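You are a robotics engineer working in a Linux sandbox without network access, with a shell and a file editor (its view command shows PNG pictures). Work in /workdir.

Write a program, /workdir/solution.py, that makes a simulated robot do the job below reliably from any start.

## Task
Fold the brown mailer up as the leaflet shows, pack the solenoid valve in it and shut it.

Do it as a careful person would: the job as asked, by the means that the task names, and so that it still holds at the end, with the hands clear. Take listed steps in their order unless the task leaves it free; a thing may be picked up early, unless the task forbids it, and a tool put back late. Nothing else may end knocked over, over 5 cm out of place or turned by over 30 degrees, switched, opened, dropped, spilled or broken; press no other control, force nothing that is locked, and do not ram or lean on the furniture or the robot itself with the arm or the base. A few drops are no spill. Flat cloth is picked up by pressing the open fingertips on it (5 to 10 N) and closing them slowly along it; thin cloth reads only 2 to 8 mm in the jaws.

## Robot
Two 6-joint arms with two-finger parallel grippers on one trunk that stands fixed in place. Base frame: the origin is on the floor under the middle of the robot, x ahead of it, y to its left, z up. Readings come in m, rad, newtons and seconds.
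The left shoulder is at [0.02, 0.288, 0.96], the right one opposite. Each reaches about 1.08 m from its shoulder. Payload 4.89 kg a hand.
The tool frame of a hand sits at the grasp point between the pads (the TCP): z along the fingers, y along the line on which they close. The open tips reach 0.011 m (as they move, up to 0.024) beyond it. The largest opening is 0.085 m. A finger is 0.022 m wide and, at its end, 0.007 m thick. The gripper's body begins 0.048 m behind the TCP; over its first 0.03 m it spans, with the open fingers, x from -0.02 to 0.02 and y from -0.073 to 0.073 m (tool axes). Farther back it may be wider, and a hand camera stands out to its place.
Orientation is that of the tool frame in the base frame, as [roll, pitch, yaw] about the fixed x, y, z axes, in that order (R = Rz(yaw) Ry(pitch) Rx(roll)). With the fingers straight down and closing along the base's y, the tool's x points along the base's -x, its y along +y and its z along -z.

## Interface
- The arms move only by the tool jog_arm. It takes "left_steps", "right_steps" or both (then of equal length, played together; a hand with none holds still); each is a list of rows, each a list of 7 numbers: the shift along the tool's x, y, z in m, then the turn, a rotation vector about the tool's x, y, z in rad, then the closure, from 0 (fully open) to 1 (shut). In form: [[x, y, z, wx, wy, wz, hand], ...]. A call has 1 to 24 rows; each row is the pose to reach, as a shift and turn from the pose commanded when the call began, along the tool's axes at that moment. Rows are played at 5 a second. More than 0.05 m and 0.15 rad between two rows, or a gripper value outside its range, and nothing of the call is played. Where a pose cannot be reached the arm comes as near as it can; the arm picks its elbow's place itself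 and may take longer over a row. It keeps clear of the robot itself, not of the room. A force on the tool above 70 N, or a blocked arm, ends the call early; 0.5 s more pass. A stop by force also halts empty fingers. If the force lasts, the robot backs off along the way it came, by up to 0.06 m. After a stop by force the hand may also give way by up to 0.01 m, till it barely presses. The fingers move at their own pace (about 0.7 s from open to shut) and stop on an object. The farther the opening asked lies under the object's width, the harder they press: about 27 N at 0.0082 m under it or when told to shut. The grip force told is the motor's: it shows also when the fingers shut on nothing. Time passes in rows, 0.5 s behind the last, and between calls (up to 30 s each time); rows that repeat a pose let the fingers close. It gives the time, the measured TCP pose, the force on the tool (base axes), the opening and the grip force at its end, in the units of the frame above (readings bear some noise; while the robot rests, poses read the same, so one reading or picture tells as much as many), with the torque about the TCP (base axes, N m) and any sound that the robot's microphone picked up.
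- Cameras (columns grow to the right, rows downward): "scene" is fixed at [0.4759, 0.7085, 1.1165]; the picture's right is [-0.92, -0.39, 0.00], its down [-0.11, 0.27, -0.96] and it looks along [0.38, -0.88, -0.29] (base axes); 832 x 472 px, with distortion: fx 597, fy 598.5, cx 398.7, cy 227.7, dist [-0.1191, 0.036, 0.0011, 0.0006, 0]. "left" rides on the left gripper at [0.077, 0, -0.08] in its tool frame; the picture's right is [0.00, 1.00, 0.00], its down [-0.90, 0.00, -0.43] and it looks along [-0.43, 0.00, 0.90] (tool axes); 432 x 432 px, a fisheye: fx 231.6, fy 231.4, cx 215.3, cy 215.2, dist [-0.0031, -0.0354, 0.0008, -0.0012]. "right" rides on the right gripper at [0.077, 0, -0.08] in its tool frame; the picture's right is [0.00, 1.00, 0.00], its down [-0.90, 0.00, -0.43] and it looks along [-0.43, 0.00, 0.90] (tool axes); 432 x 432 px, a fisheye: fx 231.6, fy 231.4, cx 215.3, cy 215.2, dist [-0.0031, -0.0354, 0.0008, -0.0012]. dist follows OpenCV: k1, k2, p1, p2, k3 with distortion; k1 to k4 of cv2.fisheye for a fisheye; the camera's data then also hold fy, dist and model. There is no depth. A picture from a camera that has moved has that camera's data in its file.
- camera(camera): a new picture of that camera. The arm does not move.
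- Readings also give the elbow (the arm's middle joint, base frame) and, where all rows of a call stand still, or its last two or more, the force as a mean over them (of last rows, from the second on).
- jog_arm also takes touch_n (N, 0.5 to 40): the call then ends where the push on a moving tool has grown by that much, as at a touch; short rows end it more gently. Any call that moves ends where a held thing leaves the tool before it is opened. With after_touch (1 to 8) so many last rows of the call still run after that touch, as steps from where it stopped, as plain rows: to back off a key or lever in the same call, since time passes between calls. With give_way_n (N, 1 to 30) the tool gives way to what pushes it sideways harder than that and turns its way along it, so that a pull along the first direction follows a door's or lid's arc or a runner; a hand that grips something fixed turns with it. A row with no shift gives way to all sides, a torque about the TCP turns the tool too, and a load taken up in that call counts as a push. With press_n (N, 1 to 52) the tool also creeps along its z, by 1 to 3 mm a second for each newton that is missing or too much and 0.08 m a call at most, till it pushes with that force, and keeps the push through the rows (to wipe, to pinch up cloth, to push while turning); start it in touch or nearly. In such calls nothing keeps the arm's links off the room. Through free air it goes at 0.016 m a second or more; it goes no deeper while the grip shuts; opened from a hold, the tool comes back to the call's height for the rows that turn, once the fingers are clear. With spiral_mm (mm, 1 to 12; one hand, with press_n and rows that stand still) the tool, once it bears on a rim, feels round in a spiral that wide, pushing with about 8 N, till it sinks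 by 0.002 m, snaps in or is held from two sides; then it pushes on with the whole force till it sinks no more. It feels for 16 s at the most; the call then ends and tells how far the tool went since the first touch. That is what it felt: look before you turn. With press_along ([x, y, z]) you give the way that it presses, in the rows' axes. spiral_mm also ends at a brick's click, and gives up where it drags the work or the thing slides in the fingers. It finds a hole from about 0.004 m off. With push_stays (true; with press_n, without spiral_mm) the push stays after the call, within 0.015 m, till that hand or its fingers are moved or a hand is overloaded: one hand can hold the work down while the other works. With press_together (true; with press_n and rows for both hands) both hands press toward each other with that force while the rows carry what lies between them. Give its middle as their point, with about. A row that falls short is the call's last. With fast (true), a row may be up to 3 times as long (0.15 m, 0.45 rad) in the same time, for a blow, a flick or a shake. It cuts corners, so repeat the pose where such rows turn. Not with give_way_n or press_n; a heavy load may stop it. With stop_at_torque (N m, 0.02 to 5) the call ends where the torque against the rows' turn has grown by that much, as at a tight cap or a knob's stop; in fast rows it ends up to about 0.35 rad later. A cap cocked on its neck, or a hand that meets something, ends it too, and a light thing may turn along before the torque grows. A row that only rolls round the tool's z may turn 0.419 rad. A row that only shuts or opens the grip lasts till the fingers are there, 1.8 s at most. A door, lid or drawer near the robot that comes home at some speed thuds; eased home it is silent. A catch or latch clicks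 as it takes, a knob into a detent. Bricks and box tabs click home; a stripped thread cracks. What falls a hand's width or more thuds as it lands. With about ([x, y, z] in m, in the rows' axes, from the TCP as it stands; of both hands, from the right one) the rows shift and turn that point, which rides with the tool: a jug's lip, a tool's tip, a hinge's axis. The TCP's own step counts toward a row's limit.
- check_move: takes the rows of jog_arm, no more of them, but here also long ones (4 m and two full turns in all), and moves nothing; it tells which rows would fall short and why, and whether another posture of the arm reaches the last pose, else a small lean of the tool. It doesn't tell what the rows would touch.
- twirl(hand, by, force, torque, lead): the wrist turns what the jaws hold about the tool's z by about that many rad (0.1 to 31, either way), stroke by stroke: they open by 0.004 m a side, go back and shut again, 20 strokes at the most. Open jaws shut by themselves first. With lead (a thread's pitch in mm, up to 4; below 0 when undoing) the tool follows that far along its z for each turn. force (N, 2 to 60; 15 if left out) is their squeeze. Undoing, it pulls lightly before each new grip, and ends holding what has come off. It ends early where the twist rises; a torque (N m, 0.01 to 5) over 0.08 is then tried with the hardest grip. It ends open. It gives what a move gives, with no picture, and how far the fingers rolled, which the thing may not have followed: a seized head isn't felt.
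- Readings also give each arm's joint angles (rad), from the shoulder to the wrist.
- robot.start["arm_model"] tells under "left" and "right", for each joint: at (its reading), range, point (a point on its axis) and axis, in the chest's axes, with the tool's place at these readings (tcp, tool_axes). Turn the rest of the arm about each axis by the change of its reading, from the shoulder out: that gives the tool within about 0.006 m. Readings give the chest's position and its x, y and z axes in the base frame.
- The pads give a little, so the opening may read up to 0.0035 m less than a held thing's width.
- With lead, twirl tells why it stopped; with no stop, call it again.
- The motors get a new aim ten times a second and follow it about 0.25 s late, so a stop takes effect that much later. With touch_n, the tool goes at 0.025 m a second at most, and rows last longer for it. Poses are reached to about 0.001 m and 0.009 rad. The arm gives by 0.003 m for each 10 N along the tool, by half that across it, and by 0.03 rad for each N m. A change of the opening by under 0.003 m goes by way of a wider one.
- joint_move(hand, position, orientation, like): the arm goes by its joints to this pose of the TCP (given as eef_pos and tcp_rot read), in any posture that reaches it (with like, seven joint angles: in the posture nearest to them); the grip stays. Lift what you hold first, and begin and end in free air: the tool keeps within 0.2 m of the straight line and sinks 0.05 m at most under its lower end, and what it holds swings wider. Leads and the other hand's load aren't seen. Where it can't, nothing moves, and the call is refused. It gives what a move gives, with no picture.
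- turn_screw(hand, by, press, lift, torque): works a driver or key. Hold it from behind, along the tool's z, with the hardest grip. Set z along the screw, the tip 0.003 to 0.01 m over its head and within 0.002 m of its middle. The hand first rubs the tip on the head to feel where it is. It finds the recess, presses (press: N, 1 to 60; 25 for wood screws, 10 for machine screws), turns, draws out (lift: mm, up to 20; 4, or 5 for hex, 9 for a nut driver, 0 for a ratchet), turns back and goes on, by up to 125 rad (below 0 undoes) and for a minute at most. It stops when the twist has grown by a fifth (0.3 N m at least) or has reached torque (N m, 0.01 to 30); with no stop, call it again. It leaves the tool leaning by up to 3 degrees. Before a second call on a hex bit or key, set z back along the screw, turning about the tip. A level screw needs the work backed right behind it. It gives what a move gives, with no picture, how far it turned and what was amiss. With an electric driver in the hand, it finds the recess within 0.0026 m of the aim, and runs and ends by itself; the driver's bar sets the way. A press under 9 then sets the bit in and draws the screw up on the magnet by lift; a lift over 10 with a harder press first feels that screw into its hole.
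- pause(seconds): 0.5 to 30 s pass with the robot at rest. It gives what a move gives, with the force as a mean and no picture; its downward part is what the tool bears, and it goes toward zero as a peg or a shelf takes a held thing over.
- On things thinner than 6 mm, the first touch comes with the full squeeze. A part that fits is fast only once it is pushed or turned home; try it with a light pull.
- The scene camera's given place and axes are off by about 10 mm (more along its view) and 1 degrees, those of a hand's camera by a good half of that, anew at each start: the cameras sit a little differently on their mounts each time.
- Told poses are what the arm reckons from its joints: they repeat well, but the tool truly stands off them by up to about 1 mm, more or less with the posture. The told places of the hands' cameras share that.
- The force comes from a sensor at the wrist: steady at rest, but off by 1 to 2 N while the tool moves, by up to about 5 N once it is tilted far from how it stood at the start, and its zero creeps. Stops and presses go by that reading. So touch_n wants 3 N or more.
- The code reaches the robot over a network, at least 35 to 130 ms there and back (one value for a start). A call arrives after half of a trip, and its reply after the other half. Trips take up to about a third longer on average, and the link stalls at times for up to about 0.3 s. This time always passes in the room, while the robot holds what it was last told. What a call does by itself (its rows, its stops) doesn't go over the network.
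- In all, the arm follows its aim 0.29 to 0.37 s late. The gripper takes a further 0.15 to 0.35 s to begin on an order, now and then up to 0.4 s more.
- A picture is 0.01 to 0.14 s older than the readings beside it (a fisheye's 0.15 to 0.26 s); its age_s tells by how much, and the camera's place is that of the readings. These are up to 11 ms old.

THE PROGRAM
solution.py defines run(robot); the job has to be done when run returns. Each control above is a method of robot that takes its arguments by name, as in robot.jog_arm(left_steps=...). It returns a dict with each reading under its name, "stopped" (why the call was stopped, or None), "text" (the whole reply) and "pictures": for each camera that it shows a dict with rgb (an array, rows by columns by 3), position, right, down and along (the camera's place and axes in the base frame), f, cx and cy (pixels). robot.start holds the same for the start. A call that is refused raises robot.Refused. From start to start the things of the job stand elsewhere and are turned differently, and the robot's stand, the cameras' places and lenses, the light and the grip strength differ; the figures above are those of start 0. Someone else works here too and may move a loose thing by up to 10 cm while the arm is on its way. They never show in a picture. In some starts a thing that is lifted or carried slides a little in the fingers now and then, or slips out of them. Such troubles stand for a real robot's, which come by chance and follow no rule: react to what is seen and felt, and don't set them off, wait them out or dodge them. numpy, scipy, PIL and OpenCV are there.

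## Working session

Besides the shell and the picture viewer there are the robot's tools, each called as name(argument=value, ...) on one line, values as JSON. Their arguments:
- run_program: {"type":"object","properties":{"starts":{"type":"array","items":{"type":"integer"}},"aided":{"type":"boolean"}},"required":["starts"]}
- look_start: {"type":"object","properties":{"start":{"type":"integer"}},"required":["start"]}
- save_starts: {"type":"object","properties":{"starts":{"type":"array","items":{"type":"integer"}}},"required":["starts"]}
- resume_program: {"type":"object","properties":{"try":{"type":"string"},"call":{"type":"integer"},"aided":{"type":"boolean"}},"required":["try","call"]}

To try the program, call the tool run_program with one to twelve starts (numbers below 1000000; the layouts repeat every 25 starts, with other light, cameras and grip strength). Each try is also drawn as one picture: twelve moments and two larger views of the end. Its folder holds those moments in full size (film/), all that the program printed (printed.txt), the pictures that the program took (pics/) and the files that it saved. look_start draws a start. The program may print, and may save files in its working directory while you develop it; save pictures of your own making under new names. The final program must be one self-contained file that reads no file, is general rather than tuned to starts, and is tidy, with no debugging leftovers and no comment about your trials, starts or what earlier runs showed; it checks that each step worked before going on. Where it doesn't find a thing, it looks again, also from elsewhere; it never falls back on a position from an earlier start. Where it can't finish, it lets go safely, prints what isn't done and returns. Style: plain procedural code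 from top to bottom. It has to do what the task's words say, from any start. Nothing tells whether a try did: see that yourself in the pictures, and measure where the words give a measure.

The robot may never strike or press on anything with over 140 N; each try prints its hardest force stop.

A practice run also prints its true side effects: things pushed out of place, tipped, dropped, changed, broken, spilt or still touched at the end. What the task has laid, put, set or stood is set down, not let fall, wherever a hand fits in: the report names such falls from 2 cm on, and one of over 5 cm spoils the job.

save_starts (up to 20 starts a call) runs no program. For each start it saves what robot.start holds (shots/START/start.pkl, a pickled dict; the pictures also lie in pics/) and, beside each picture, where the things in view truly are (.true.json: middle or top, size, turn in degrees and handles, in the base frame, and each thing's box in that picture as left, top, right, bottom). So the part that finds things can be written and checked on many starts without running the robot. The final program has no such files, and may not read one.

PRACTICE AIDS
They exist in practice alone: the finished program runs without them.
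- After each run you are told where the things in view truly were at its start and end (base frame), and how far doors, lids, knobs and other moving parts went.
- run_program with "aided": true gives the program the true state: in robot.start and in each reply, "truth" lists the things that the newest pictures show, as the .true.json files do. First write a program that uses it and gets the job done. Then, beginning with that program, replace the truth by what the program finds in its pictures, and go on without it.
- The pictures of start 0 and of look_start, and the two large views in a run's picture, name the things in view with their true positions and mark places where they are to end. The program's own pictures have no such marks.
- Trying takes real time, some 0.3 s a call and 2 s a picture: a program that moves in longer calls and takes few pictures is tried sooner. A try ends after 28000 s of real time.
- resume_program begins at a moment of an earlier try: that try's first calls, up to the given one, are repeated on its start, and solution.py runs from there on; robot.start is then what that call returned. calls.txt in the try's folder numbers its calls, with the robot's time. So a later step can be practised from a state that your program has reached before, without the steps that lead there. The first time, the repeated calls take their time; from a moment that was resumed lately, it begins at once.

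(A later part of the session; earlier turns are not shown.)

```bash
cd /workdir && ls && cat build.sh && wc -l src/*.py
```

```text
__pycache__
build.sh
dev
dev_old
last.sh
lg.sh
mk.sh
pics
res.py
rl.sh
runs
sh.sh
shots
solution.py
src
start0
tmp
#!/bin/bash
# usage: build.sh RUNFILE...   (development build with dbg.py)
cd /workdir; cat src/a_motion.py src/b_model.py src/c_vision.py src/d_steps.py > solution.py
for f in "$@"; do cat src/$f.py >> solution.py; done; python3 -m py_compile solution.py
  193 src/a_motion.py
   88 src/aided.py
   66 src/b_model.py
  213 src/c_vision.py
  429 src/d_steps.py
   92 src/dbg.py
  255 src/e_run.py
   49 src/r.py
   37 src/x.py
 1422 total
```

```bash
cd /workdir && cat src/a_motion.py src/b_model.py
```

```text
"""Folds the mailer, packs the solenoid valve in it and shuts it.

The blank is slid to the table's front edge, where a finger can get under its panels.
Places on it are given in mm in its own frame M: x to the right, y towards the lid, z up from the table.
A pose is a pair: the tool frame in the base frame, and the closure of the fingers.
"""
import re
from types import SimpleNamespace

import cv2
import numpy as np
from scipy.spatial.transform import Rotation

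TABLE = 0.740
OPENING = 85.4
HANDS = ('left', 'right')
SIGN = {'left': -1, 'right': 1}
OTHER = {'left': 'right', 'right': 'left'}
UP = np.array([0, 0, 1.0])
RIGHT_SHOULDER = np.array([0.06, -0.42, TABLE])

S = SimpleNamespace()


class Failed(Exception):
    """A step cannot be finished."""


# ---------------------------------------------------------------- geometry

def unit(v):
    return np.asarray(v, float) / np.linalg.norm(v)


def rot(axis, degrees):
    return Rotation.from_rotvec(unit(axis) * np.radians(degrees)).as_matrix()


def frame(R=np.eye(3), p=(0, 0, 0)):
    T = np.eye(4)
    T[:3, :3], T[:3, 3] = R, p
    return T


def lying(x, y, yaw):
    """The frame of a thing that lies on the table."""
    return frame(rot(UP, yaw), [x, y, TABLE])


def yaw_of(T):
    return np.degrees(np.arctan2(T[1, 0], T[0, 0]))


def wrap(degrees):
    return (degrees + 180) % 360 - 180


def to_base(M, mm):
    return np.asarray(mm, float) / 1000 @ M[:3, :3].T + M[:3, 3]


def to_local(M, points):
    return (np.asarray(points, float) - M[:3, 3]) @ M[:3, :3] * 1000


def gap(A, B):
    return np.linalg.norm(A[:3, 3] - B[:3, 3]), Rotation.from_matrix(A[:3, :3].T @ B[:3, :3]).magnitude()


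def between(A, B, t):
    turn = Rotation.from_matrix(A[:3, :3].T @ B[:3, :3]).as_rotvec()
    return frame(A[:3, :3] @ Rotation.from_rotvec(turn * t).as_matrix(), A[:3, 3] + t * (B[:3, 3] - A[:3, 3]))


# ---------------------------------------------------------------- hand poses

def tip_reach(width):
    """How far (mm) the fingertips stand beyond the TCP at an opening."""
    return np.sqrt(57.5 ** 2 - (width / 2 - 5.7) ** 2) - 33


def lean(side, tilt, roll=0):
    """Tool axes of a hand that leans towards the azimuth `side`; at roll 0 its camera is on the low side."""
    return rot(UP, side) @ rot([0, 1, 0], tilt) @ np.diag([1.0, -1, -1]) @ rot(UP, roll)


def sided(hand, side, tilt, roll=0):
    """lean() as written for the right hand, mirrored for the left."""
    return lean(side, tilt, roll) if hand == 'right' else lean(180 - side, tilt, -roll)


def tool(M, tip, axes, width=0):
    """The pose with the middle of the fingertips at `tip`."""
    return M @ frame(axes, (np.asarray(tip, float) - axes[:, 2] * tip_reach(width)) / 1000), 1 - width / OPENING


def touch(M, point, normal, axes):
    """The pose in which the shut fingertips just touch a plane."""
    x, y, z = np.abs(unit(normal) @ axes)
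    return tool(M, np.asarray(point, float) + unit(normal) * (11 * x + max(7.5 * y, 13.5 * y - 10 * z)), axes)


def raised(pose, mm):
    return frame(p=UP * mm / 1000) @ pose[0], pose[1]


def drawn(pose, mm):
    return pose[0] @ frame(p=-UP * mm / 1000), pose[1]


def opened(pose, width):
    return pose[0], 1 - width / OPENING


# ---------------------------------------------------------------- moving

def measured(hand):
    return frame(Rotation.from_euler('xyz', S.last[hand + '_tcp_rot']).as_matrix(), S.last[hand + '_eef_pos'])


def opening(hand):
    return S.last[hand + '_width'] * 1000


def tip_height(hand):
    return (to_base(measured(hand), UP * tip_reach(opening(hand)))[2] - TABLE) * 1000


def resync(hand):
    S.aim[hand] = measured(hand), S.aim[hand][1]


def interpolate(ways, step):
    """Rows that take the hands through their poses together, in steps that jog_arm accepts."""
    rows, at = [], {hand: S.aim[hand] for hand in ways}
    for i in range(max(map(len, ways.values()))):
        to = {hand: way[min(i, len(way) - 1)] for hand, way in ways.items()}
        gaps = np.array([gap(at[hand][0], to[hand][0]) for hand in ways])
        count = max(1, int(np.ceil((gaps / [step / 1000, 0.14]).max() - 0.01)))
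        for t in np.arange(1, count + 1) / count:
            rows.append({hand: (between(at[hand][0], to[hand][0], t), at[hand][1] + t * (to[hand][1] - at[hand][1])) for hand in ways})
        at = to
    return rows


def as_step(hand, pose):
    T = np.linalg.inv(S.aim[hand][0]) @ pose[0]
    return [*T[:3, 3].tolist(), *Rotation.from_matrix(T[:3, :3]).as_rotvec().tolist(), float(np.clip(pose[1], 0, 1))]


def move(step=40, rest=0, carrying=False, **options):
    """Takes `left` and `right` through a pose or a list of poses; False where a touch or a lost load ended it."""
    ways = {hand: options.pop(hand) for hand in HANDS if hand in options}
    rows = interpolate({hand: way if isinstance(way, list) else [way] for hand, way in ways.items()}, step)
    rows += rows[-1:] * rest
    while rows:
        rows = interpolate({hand: [row[hand] for row in rows] for hand in ways}, step)
        call, rows = rows[:24], rows[24:]
        S.last = S.robot.jog_arm(**{hand + '_steps': [as_step(hand, row[hand]) for row in call] for hand in ways}, **options)
        note()
        S.clicks += ''.join(re.findall('heard:.*', S.last['text'])).count('click')
        S.aim.update(call[-1])
        stopped = S.last['stopped']
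        for hand in ways:
            if stopped or 'press_n' in options or hand + ' hand out of reach' in S.last['text']:
                resync(hand)
        if not stopped:
            continue
        lost = 'left the tool' in stopped
        if lost and not carrying:
            rows = call[max(1, int(re.search(r'row (\d+)', stopped)[1]) - 1):] + rows
        elif lost or 'touch_n' in options:
            return False
        else:
            raise Failed('an arm was stopped: ' + stopped)
    return True


def wait(seconds):
    S.last = S.robot.pause(seconds=seconds)
    note()


def press(hand, newtons):
    """Presses straight down, and keeps doing so until the hand is moved."""
    down = S.aim[hand][0][:3, :3].T @ -UP
    move(**{hand: S.aim[hand]}, rest=6, press_n=newtons, push_stays=True, press_along=down.tolist())


def let_go(hand, mm=25):
    """Lifts a pressing hand; the arm's give is gone then, so its aim is known again."""
    move(**{hand: raised(S.aim[hand], mm)}, rest=2)
    resync(hand)


# ---------------------------------------------------------------- the mailer's shape

THICK = 3


def mirrored(half):
    return half + [(-x, y) for x, y in half[::-1]]


def mailer_parts():
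    """name -> (parent, a point of the crease, its axis, outline when flat)"""
    parts = {'base': (None, None, None, mirrored([(93.2, -54), (93.2, 54)])),
             'front wall': ('base', (0, -54), (-1, 0, 0), mirrored([(90, -108.6), (90, -54)])),
             'back wall': ('base', (0, 54), (1, 0, 0), mirrored([(90, 54), (90, 108.5)])),
             'lid': ('back wall', (0, 108.5), (1, 0, 0), mirrored([(82, 108.5), (82, 213.5)])),
             'tuck flap': ('lid', (0, 213.5), (1, 0, 0), mirrored([(78, 213.5), (78, 242), (75.5, 251.5), (68.5, 258.7), (59, 261.3)]))}
    ear = [(90, 57.2), (135, 57.2), (139.8, 61), (139.8, 91.5), (115, 106.3), (90, 107.2)]
    sides = {'front ear': ('front wall', 90, [(x, -y) for x, y in ear]),
             'back ear': ('back wall', 90, ear),
             'outer wall': ('base', 93.2, [(93.2, -55.3), (148.2, -55.3), (148.2, 55.3), (93.2, 55.3)]),
             'wall top': ('outer wall', 148.2, [(148.2, -51.5), (155, -51.5), (155, 51.5), (148.2, 51.5)]),
             'inner wall': ('wall top', 155, [(155, -51.5), (207.6, -48.7), (207.6, 48.7), (155, 51.5)]),
             'wing': ('lid', 82, [(82, 111.5), (92, 114.5), (102, 121.5), (111, 131.5), (120, 143.5), (128, 156), (128, 191), (82, 207)])}
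    for side, s in SIGN.items():
        for name, (parent, x, outline) in sides.items():
            parent = f'{side} {parent}' if parent in sides else parent
            parts[f'{side} {name}'] = parent, (s * x, 0), (0, -s, 0), [(s * a, b) for a, b in outline]
    return parts


def shape(parts):
    """Adds points along each part's rim, with the rim's outward direction."""
    model = {}
    for name, (parent, point, axis, outline) in parts.items():
        corners = np.array(outline, float)
        rim, outward = [], []
        for a, b in zip(corners, np.roll(corners, -1, 0)):
            count = int(np.linalg.norm(b - a) / 4) + 1
            normal = unit([b[1] - a[1], a[0] - b[0], 0])
            rim += [[*(a + (b - a) * (i + 0.5) / count), 0] for i in range(count)]
            outward += [normal * np.sign(normal[:2] @ (a - corners.mean(0)))] * count
        model[name] = SimpleNamespace(parent=parent, point=point, axis=axis, corners=corners, rim=np.array(rim), outward=np.array(outward))
    return model


MAILER = shape(mailer_parts())


def part_frames(M, fold):
    """For each part, what takes its flat coordinates (mm) to the base frame."""
    frames = {}
    for name, part in MAILER.items():
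        if part.parent is None:
            frames[name] = M @ np.diag([0.001, 0.001, 0.001, 1]) @ frame(p=UP * THICK / 2)
        elif name in fold:
            R, p = rot(part.axis, fold[name]), np.array([*part.point, 0.0])
            frames[name] = frames[part.parent] @ frame(R, p - R @ p)
        else:
            frames[name] = frames[part.parent]
    return frames


def placed(F, points):
    return points @ F[:3, :3].T + F[:3, 3]
```

```bash
cd /workdir && cat src/c_vision.py src/dbg.py
```

```text
# ---------------------------------------------------------------- seeing

TABLE_COLOUR = np.array([79, 111, 112])
HIDDEN, TOP, FLOOR, CARD, GREY = range(5)


def as_view(hand, picture):
    """A hand camera's picture, balanced on the table's colour, with its pixels sorted into classes."""
    rgb = cv2.GaussianBlur(picture['rgb'].astype(np.float32), (0, 0), 0.7) + 1
    contrast = lambda a, b: (rgb[..., a] - rgb[..., b]) / (rgb[..., a] + rgb[..., b])
    teal = (contrast(0, 1) < -0.1) & (abs(contrast(1, 2)) < 0.08) & (rgb[..., 1] > 40)
    if teal.sum() > 2000:
        rgb *= (TABLE_COLOUR / np.median(rgb[teal], 0)).astype(np.float32)
    warm, lit = contrast(0, 2), rgb.max(2) > 25
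    kind = np.full(warm.shape, GREY, np.uint8)
    kind[lit & (contrast(0, 1) < -0.09) & (abs(contrast(1, 2)) < 0.08)] = TOP
    kind[lit & (warm > 0.08) & (warm < 0.19) & (rgb[..., 0] < 95)] = FLOOR
    kind[lit & ((warm > 0.22) | (warm > 0.15) & (rgb[..., 0] > 105))] = CARD
    kind[cv2.morphologyEx(np.uint8(kind == GREY), cv2.MORPH_TOPHAT, np.ones((5, 5))) > 0] = HIDDEN
    kind[np.hypot(*(np.indices(warm.shape) - 215)) > 235] = HIDDEN
    axes = np.column_stack([picture[key] for key in ('right', 'down', 'along')])
    view = SimpleNamespace(hand=hand, told=frame(axes, picture['position']), warm=warm, kind=kind, dist=picture['dist'],
                           focal=np.array([picture['f'], picture['fy']]), centre=np.array([picture['cx'], picture['cy']]))
    inner, tip = opening(hand) / 2 - 3, tip_reach(opening(hand)) + 4
    finger = [(inner, tip), (inner + 19, tip), (inner + 19, tip - 36), (inner + 38, tip - 42), (inner + 45, -90), (-1, -90), (-1, -50), (inner, tip - 44)]
    for side in (-1, 1):
        for x in (-13, 0, 13, 18):
            cv2.fillPoly(kind, [np.int32(project(view, to_base(measured(hand), [(x, side * y, z) for y, z in finger])))], HIDDEN)
    return view


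def look(hands=HANDS):
    views = []
    for hand in hands:
        reply = S.robot.camera(camera=hand)
        views.append(as_view(hand, reply['pictures'][hand]))
        keep(hand, reply)
    return views


def camera_frame(view, mounts=None):
    mount = (mounts or S.mounts)[view.hand]
    return view.told @ frame(Rotation.from_rotvec(np.radians(mount[3:])).as_matrix(), mount[:3] / 1000)


def project(view, points, mounts=None):
    C = camera_frame(view, mounts)
    P = (points - C[:3, 3]) @ C[:3, :3]
    r = np.hypot(P[..., 0], P[..., 1]) + 1e-9
    angle = np.minimum(np.arctan2(r, P[..., 2]), 1.35)
    bent = angle * np.polyval([*view.dist[::-1], 1], angle ** 2)
    return P[..., :2] * (bent / r)[..., None] * view.focal + view.centre


def sample(image, pixels, way=cv2.INTER_NEAREST):
    return cv2.remap(image, pixels.astype(np.float32), None, way)


def table_grid(xs, ys, mm):
    """Points over the table at a height; rows run along y."""
    return np.stack(np.broadcast_arrays(xs[None, :], ys[:, None], TABLE + mm / 1000), -1)


def seen_at(view, points):
    """The pixel classes at points that the camera does not see too obliquely."""
    sight = camera_frame(view)[:3, 3] - points
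    return sample(view.kind, project(view, points)) * (np.hypot(sight[..., 0], sight[..., 1]) < 1.6 * sight[..., 2])


def search(views, layers, xs, ys, yaws):
    """Tries a template at every place and turn; a layer is (points in mm, their height, the worth of each pixel class)."""
    cell = (xs[1] - xs[0]) * 1000
    half = int(max(np.linalg.norm(points, axis=1).max() for points, _, _ in layers) / cell) + 2
    wide = [np.arange(-half, len(v) + half) * cell / 1000 + v[0] for v in (xs, ys)]
    maps = [np.float32(sum(np.array(worth)[seen_at(view, table_grid(*wide, z))] for view in views)) for _, z, worth in layers]
    best = -np.inf, None
    for yaw in yaws:
        score = 0
        for (points, _, _), evidence in zip(layers, maps):
            template = np.zeros((2 * half + 1,) * 2, np.float32)
            cells = np.round(points @ rot(UP, yaw)[:2, :2].T / cell).astype(int) + half
            np.add.at(template, (cells[:, 1], cells[:, 0]), 1)
            score = score + cv2.matchTemplate(evidence, template, cv2.TM_CCORR)
        row, column = np.unravel_index(score.argmax(), score.shape)
        if score[row, column] > best[0]:
            best = score[row, column], lying(xs[column], ys[row], yaw)
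    return best[0] / sum(len(points) for points, _, _ in layers), best[1]


def covered(view, frames):
    """The pixels that the mailer covers."""
    mask = np.zeros(view.kind.shape, np.uint8)
    for name, part in MAILER.items():
        for z in (-THICK / 2, THICK / 2):
            cv2.fillPoly(mask, [np.int32(project(view, placed(frames[name], part.rim + z * UP)) * 16)], 1, shift=4)
    return mask


def agreement(views, M, fold):
    frames = part_frames(M, fold)
    return sum(np.array([0, -1, -1, 1, -0.5])[view.kind[covered(view, frames) > 0]].sum() for view in views)


def outline_matches(view, frames, reach):
    """Where the mailer's silhouette stands against the table: per part, its points, their normals and the edge found along these."""
    mask, eye = covered(view, frames), camera_frame(view)[:3, 3]
    offsets = np.arange(-reach - 3, reach + 3.1, 0.5)
    matches = []
    for name, part in MAILER.items():
        F = frames[name]
        sight = placed(np.linalg.inv(F), eye) - part.rim
        rise = -np.sign(sight[:, 2] * (sight * part.outward).sum(1))[:, None] * UP
        points = part.rim + rise * THICK / 2
        pixels, along, beyond = project(view, placed(F, np.stack([points, points + np.cross(UP, part.outward), points + part.outward + rise])))
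        normals = (along - pixels)[:, ::-1] * [1, -1]
        normals *= (np.sign((normals * (beyond - pixels)).sum(1)) / (np.linalg.norm(normals, axis=1) + 1e-9))[:, None]
        line = pixels[:, None] + offsets[None, :, None] * normals[:, None]
        warm, kind = sample(view.warm, line, cv2.INTER_LINEAR), sample(view.kind, line)
        fall = (warm[:, 4:-8] - warm[:, 8:-4]) * ((kind[:, 1:-11] == CARD) & (kind[:, 11:-1] == TOP))
        peak = (fall * (1 - 0.5 * abs(offsets[6:-6]) / reach)).argmax(1)
        window = np.maximum(warm[:, 5:-7] - warm[:, 7:-5], 0) ** 2 * (abs(np.arange(fall.shape[1]) - peak[:, None]) <= 3)
        found = window @ offsets[6:-6] / (window.sum(1) + 1e-12)
        good = (fall.max(1) > 0.05) & (sample(mask, line[:, len(offsets) // 2 + 5][None])[0] == 0)
        if good.any():
            matches.append((name, points[good], normals[good], (pixels + found[:, None] * normals)[good]))
    return matches


def fit(views, M, fold, slack, calibrate=False):
    """Lays the mailer's silhouette on the pictures; gives its frame, its folds and how many points fit in each picture.

    `slack` tells by how many degrees each fold may be off. With `calibrate` the cameras' mounts are found too.
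    """
    names = list(slack)
    spread = np.array([20, 20, 8, *slack.values()] + [5, 5, 5, 0.6, 0.6, 0.6] * 2 * calibrate, float)

    def state(x):
        moved = M @ frame(rot(UP, x[2]), [x[0] / 1000, x[1] / 1000, 0])
        return moved, {**fold, **{name: fold.get(name, 0) + x[3 + i] for i, name in enumerate(names)}}

    def errors(x):
        frames = part_frames(*state(x))
        mounts = dict(zip(HANDS, x[-12:].reshape(2, 6))) if calibrate else None
        return [((project(view, np.vstack([placed(frames[name], points) for name, points, _, _ in found]), mounts)
                  - np.vstack([m[3] for m in found])) * np.vstack([m[2] for m in found])).sum(1) if found else np.zeros(0)
                for view, found in zip(views, matches)]

    x = np.zeros(len(spread))
    for reach in (12, 10, 7, 5, 3, 3):
        if calibrate:
            S.mounts = dict(zip(HANDS, x[-12:].reshape(2, 6)))
        matches = [outline_matches(view, part_frames(*state(x)), reach) for view in views]
        error = np.concatenate(errors(x))
        slope = np.column_stack([(np.concatenate(errors(x + 0.01 * e)) - error) / 0.01 for e in np.eye(len(x))])
        change = np.zeros(len(x))
        for _ in range(4):
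            weight = 0.5 / (1 + ((error + slope @ change) / (reach / 4)) ** 2)
            change = -np.linalg.solve(slope.T * weight @ slope + np.diag(spread ** -2), slope.T * weight @ error + x / spread ** 2)
        x = x + change
    return (*state(x), [int((abs(error) < 1).sum()) for error in errors(x)])


def face_points(part, spacing):
    low, high = part.corners.min(0), part.corners.max(0)
    grid = np.mgrid[low[0] + spacing / 2:high[0]:spacing, low[1] + spacing / 2:high[1]:spacing].reshape(2, -1).T
    return np.array([[x, y, 0] for x, y in grid if cv2.pointPolygonTest(np.float32(part.corners), (x, y), False) > 0])


def search_mailer(views, fold):
    frames = part_frames(np.eye(4), fold)
    points = np.vstack([placed(frames[name], face_points(part, 5)) for name, part in MAILER.items()]) * 1000
    levels = np.round(points[:, 2] / 15)
    layers = [(points[levels == level, :2], points[levels == level, 2].mean(), [0, -1, -0.5, 1, 0]) for level in np.unique(levels)]
    return search(views, layers, np.arange(0.5, 1.05, 0.005), np.arange(-0.45, 0.45, 0.005), range(0, 360, 5))


def search_valve(views, xs, ys, yaws):
    patch = lambda x, y0, y1: np.mgrid[-x:x + 1:3, y0:y1 + 1:3].reshape(2, -1).T
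    barbs, around = patch(36, -18, -12), patch(48, -43, 41)
    away = np.maximum(abs(around[:, 0]) - 17, abs(around[:, 1] + 2) - 28)
    around = around[(away > 5) & (away < 15) & (abs(around[:, 1] + 15) > 11)]
    return search(views, [(patch(15, -28, -4), 27, [0, -1, 0, 1, -0.3]), (patch(13.5, 0, 24), 26, [0, -1, 0, -1, 1]),
                          (barbs[abs(barbs[:, 0]) > 20], 13, [0, -1, 0, 1, -0.3]), (around[::2], 15, [0, 1, -1, -0.8, -1])], xs, ys, yaws)


def span(middle, half, step):
    return middle + np.arange(-half, half + step / 2, step)


def find_valve(views, enough=0.63):
    """The valve's frame from the picture that shows it best, or None."""
    found = []
    for view in views:
        _, V = search_valve([view], np.arange(S.edge, 1.05, 0.003), np.arange(-0.7, 0.45, 0.003), range(0, 360, 15))
        found.append(search_valve([view], span(V[0, 3], 0.008, 0.001), span(V[1, 3], 0.008, 0.001), span(yaw_of(V), 18, 3)))
    score, V = max(found, key=lambda hit: hit[0])
    log('valve score %.2f' % score)
    return V if score > enough else None


def table_edge(views):
    """Where along x the table's top begins, from cameras that stand over it."""
    xs, ys = np.arange(0.40, 0.85, 0.0005), np.arange(-0.35, 0.35, 0.005)
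    found = []
    for view in views:
        pixels = project(view, table_grid(xs, ys, 0))
        warm, kind = sample(view.warm, pixels, cv2.INTER_LINEAR), sample(view.kind, pixels)
        fall = (warm[:, 8:-16] - warm[:, 16:-8]) * ((kind[:, :-24] == FLOOR) & (kind[:, 24:] == TOP))
        edge = xs[12:-12][fall.argmax(1)]
        found += list(edge[(fall.max(1) > 0.1) & (edge < camera_frame(view)[0, 3] - 0.01)])
    return np.median(found) if len(found) > 30 else None


import pickle
SHORT = {'front wall': 'F', 'back wall': 'B', 'lid': 'lid', 'tuck flap': 'tuck', 'left front ear': 'LFe', 'right front ear': 'RFe', 'left back ear': 'LBe', 'right back ear': 'RBe',
         'left outer wall': 'Lo', 'left wall top': 'Lt', 'left inner wall': 'Li', 'right outer wall': 'Ro', 'right wall top': 'Rt', 'right inner wall': 'Ri', 'left lid wing': 'Lw', 'right lid wing': 'Rw'}
D = SimpleNamespace(calls=0, truth={}, records=[], last_look=-9)


def log(*a):
    with open('log.txt', 'a') as f:
        print(*a, file=f)


def take_truth(r):
    for t in r.get('truth', []):
        D.truth[t['name']] = t


def note():
    D.calls += 1
    D.truth = {}
    take_truth(S.last)
    extra = [l for l in S.last['text'].split('\n') if not l.startswith(('stops so far', 'clock', 'chest', 'left_', 'right_', 'left joints', 'right joints'))]
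    if extra:
        log('   !', D.calls, [e[:110] for e in extra], *([h[0], np.round(S.last[h + '_ft_force']), np.round(S.last[h + '_torque'], 1)] for h in HANDS if S.last['stopped']))


def true_frame():
    t = D.truth
    m = t['brown mailer']
    yaw = np.radians(m['yaw'])
    c = np.array(m['centre'])
    num = 0j
    for name, p in {'left outer wall': -93.2, 'right outer wall': 93.2, 'front wall': -54j, 'back wall': 54j}.items():
        if 'brown mailer ' + name in t:
            d = np.array(t['brown mailer ' + name]['pivot']) - c
            num += complex(d[0], d[1]) * np.conj(p)
    if num != 0:
        yaw += 0.5 * np.angle(num * np.exp(-1j * yaw))
    return lying(c[0], c[1], np.degrees(yaw))


def show(label, M=None):
    t = D.truth
    s = f"[{D.calls} {S.last.get('clock', 0):.0f}s] {label}:"
    if 'brown mailer' in t:
        m = t['brown mailer']
        s += f" box {m['centre']} y{m['yaw']:.0f}" + (f" t{m['tilt']}" if m['tilt'] else '')
    s += ' ' + ' '.join(f"{k}={t['brown mailer ' + n]['now']:.0f}" for n, k in SHORT.items() if 'brown mailer ' + n in t and abs(t['brown mailer ' + n]['now']) > 2.5)
    if M is not None and 'solenoid valve' in t and label in ('gripped', 'touched', 'set down', 'shut'):
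        v = t['solenoid valve']
        s += ' VALVE %s t%s' % (np.round(to_local(M, v['centre'])).tolist(), v['tilt'])
    if M is not None:
        for h in HANDS:
            tip = to_local(M, to_base(measured(h), UP * tip_reach(opening(h))))
            F = M[:3, :3].T @ np.array(S.last.get(h + '_mean force', S.last[h + '_ft_force']))
            if tip[2] < 155:
                s += ' | %s %.0f,%.0f,%.1f F%.0f,%.0f,%.0f w%.0f' % (h[0], *tip, *F, opening(h))
    log(s)


def keep(hand, reply):
    D.calls += 1
    if D.last_look != D.calls - 1:
        D.truth = {}
    D.last_look = D.calls
    take_truth(reply)
    D.records.append(dict(call=D.calls, hand=hand, last={k: v for k, v in S.last.items() if k != 'pictures'}, truth=reply.get('truth'), pic=reply['pictures'][hand],
                          fold=dict(S.fold), mailer=getattr(S, 'mailer', None), edge=getattr(S, 'edge', None), mounts=dict(S.mounts)))


def compare(label, *more):
    s = f"[{D.calls} {S.last.get('clock', 0):.0f}s] == {label} at {S.mailer[0, 3] - S.edge if S.edge else 0:.3f},{S.mailer[1, 3]:.3f},{yaw_of(S.mailer):.1f}"
    if 'brown mailer' in D.truth:
        T = true_frame()
        s += ' err %.1f,%.1f,%.1f' % (*to_local(T, S.mailer[:3, 3])[:2], wrap(yaw_of(S.mailer) - yaw_of(T)))
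    for n, a in S.fold.items():
        k = n.replace(' wing', ' lid wing')
        t = D.truth.get('brown mailer ' + k)
        if more and isinstance(more[-1], dict) and n in more[-1] or t and abs(t['now'] - a) > 6:
            s += f" {SHORT[k]}={a:.0f}" + (f"/{t['now']:.0f}" if t else '')
    log(s, *[m for m in more if not isinstance(m, dict)])


_run = run


def run(robot):
    try:
        _run(robot)
    finally:
        pickle.dump(D.records, open('records.pkl', 'wb'))
```

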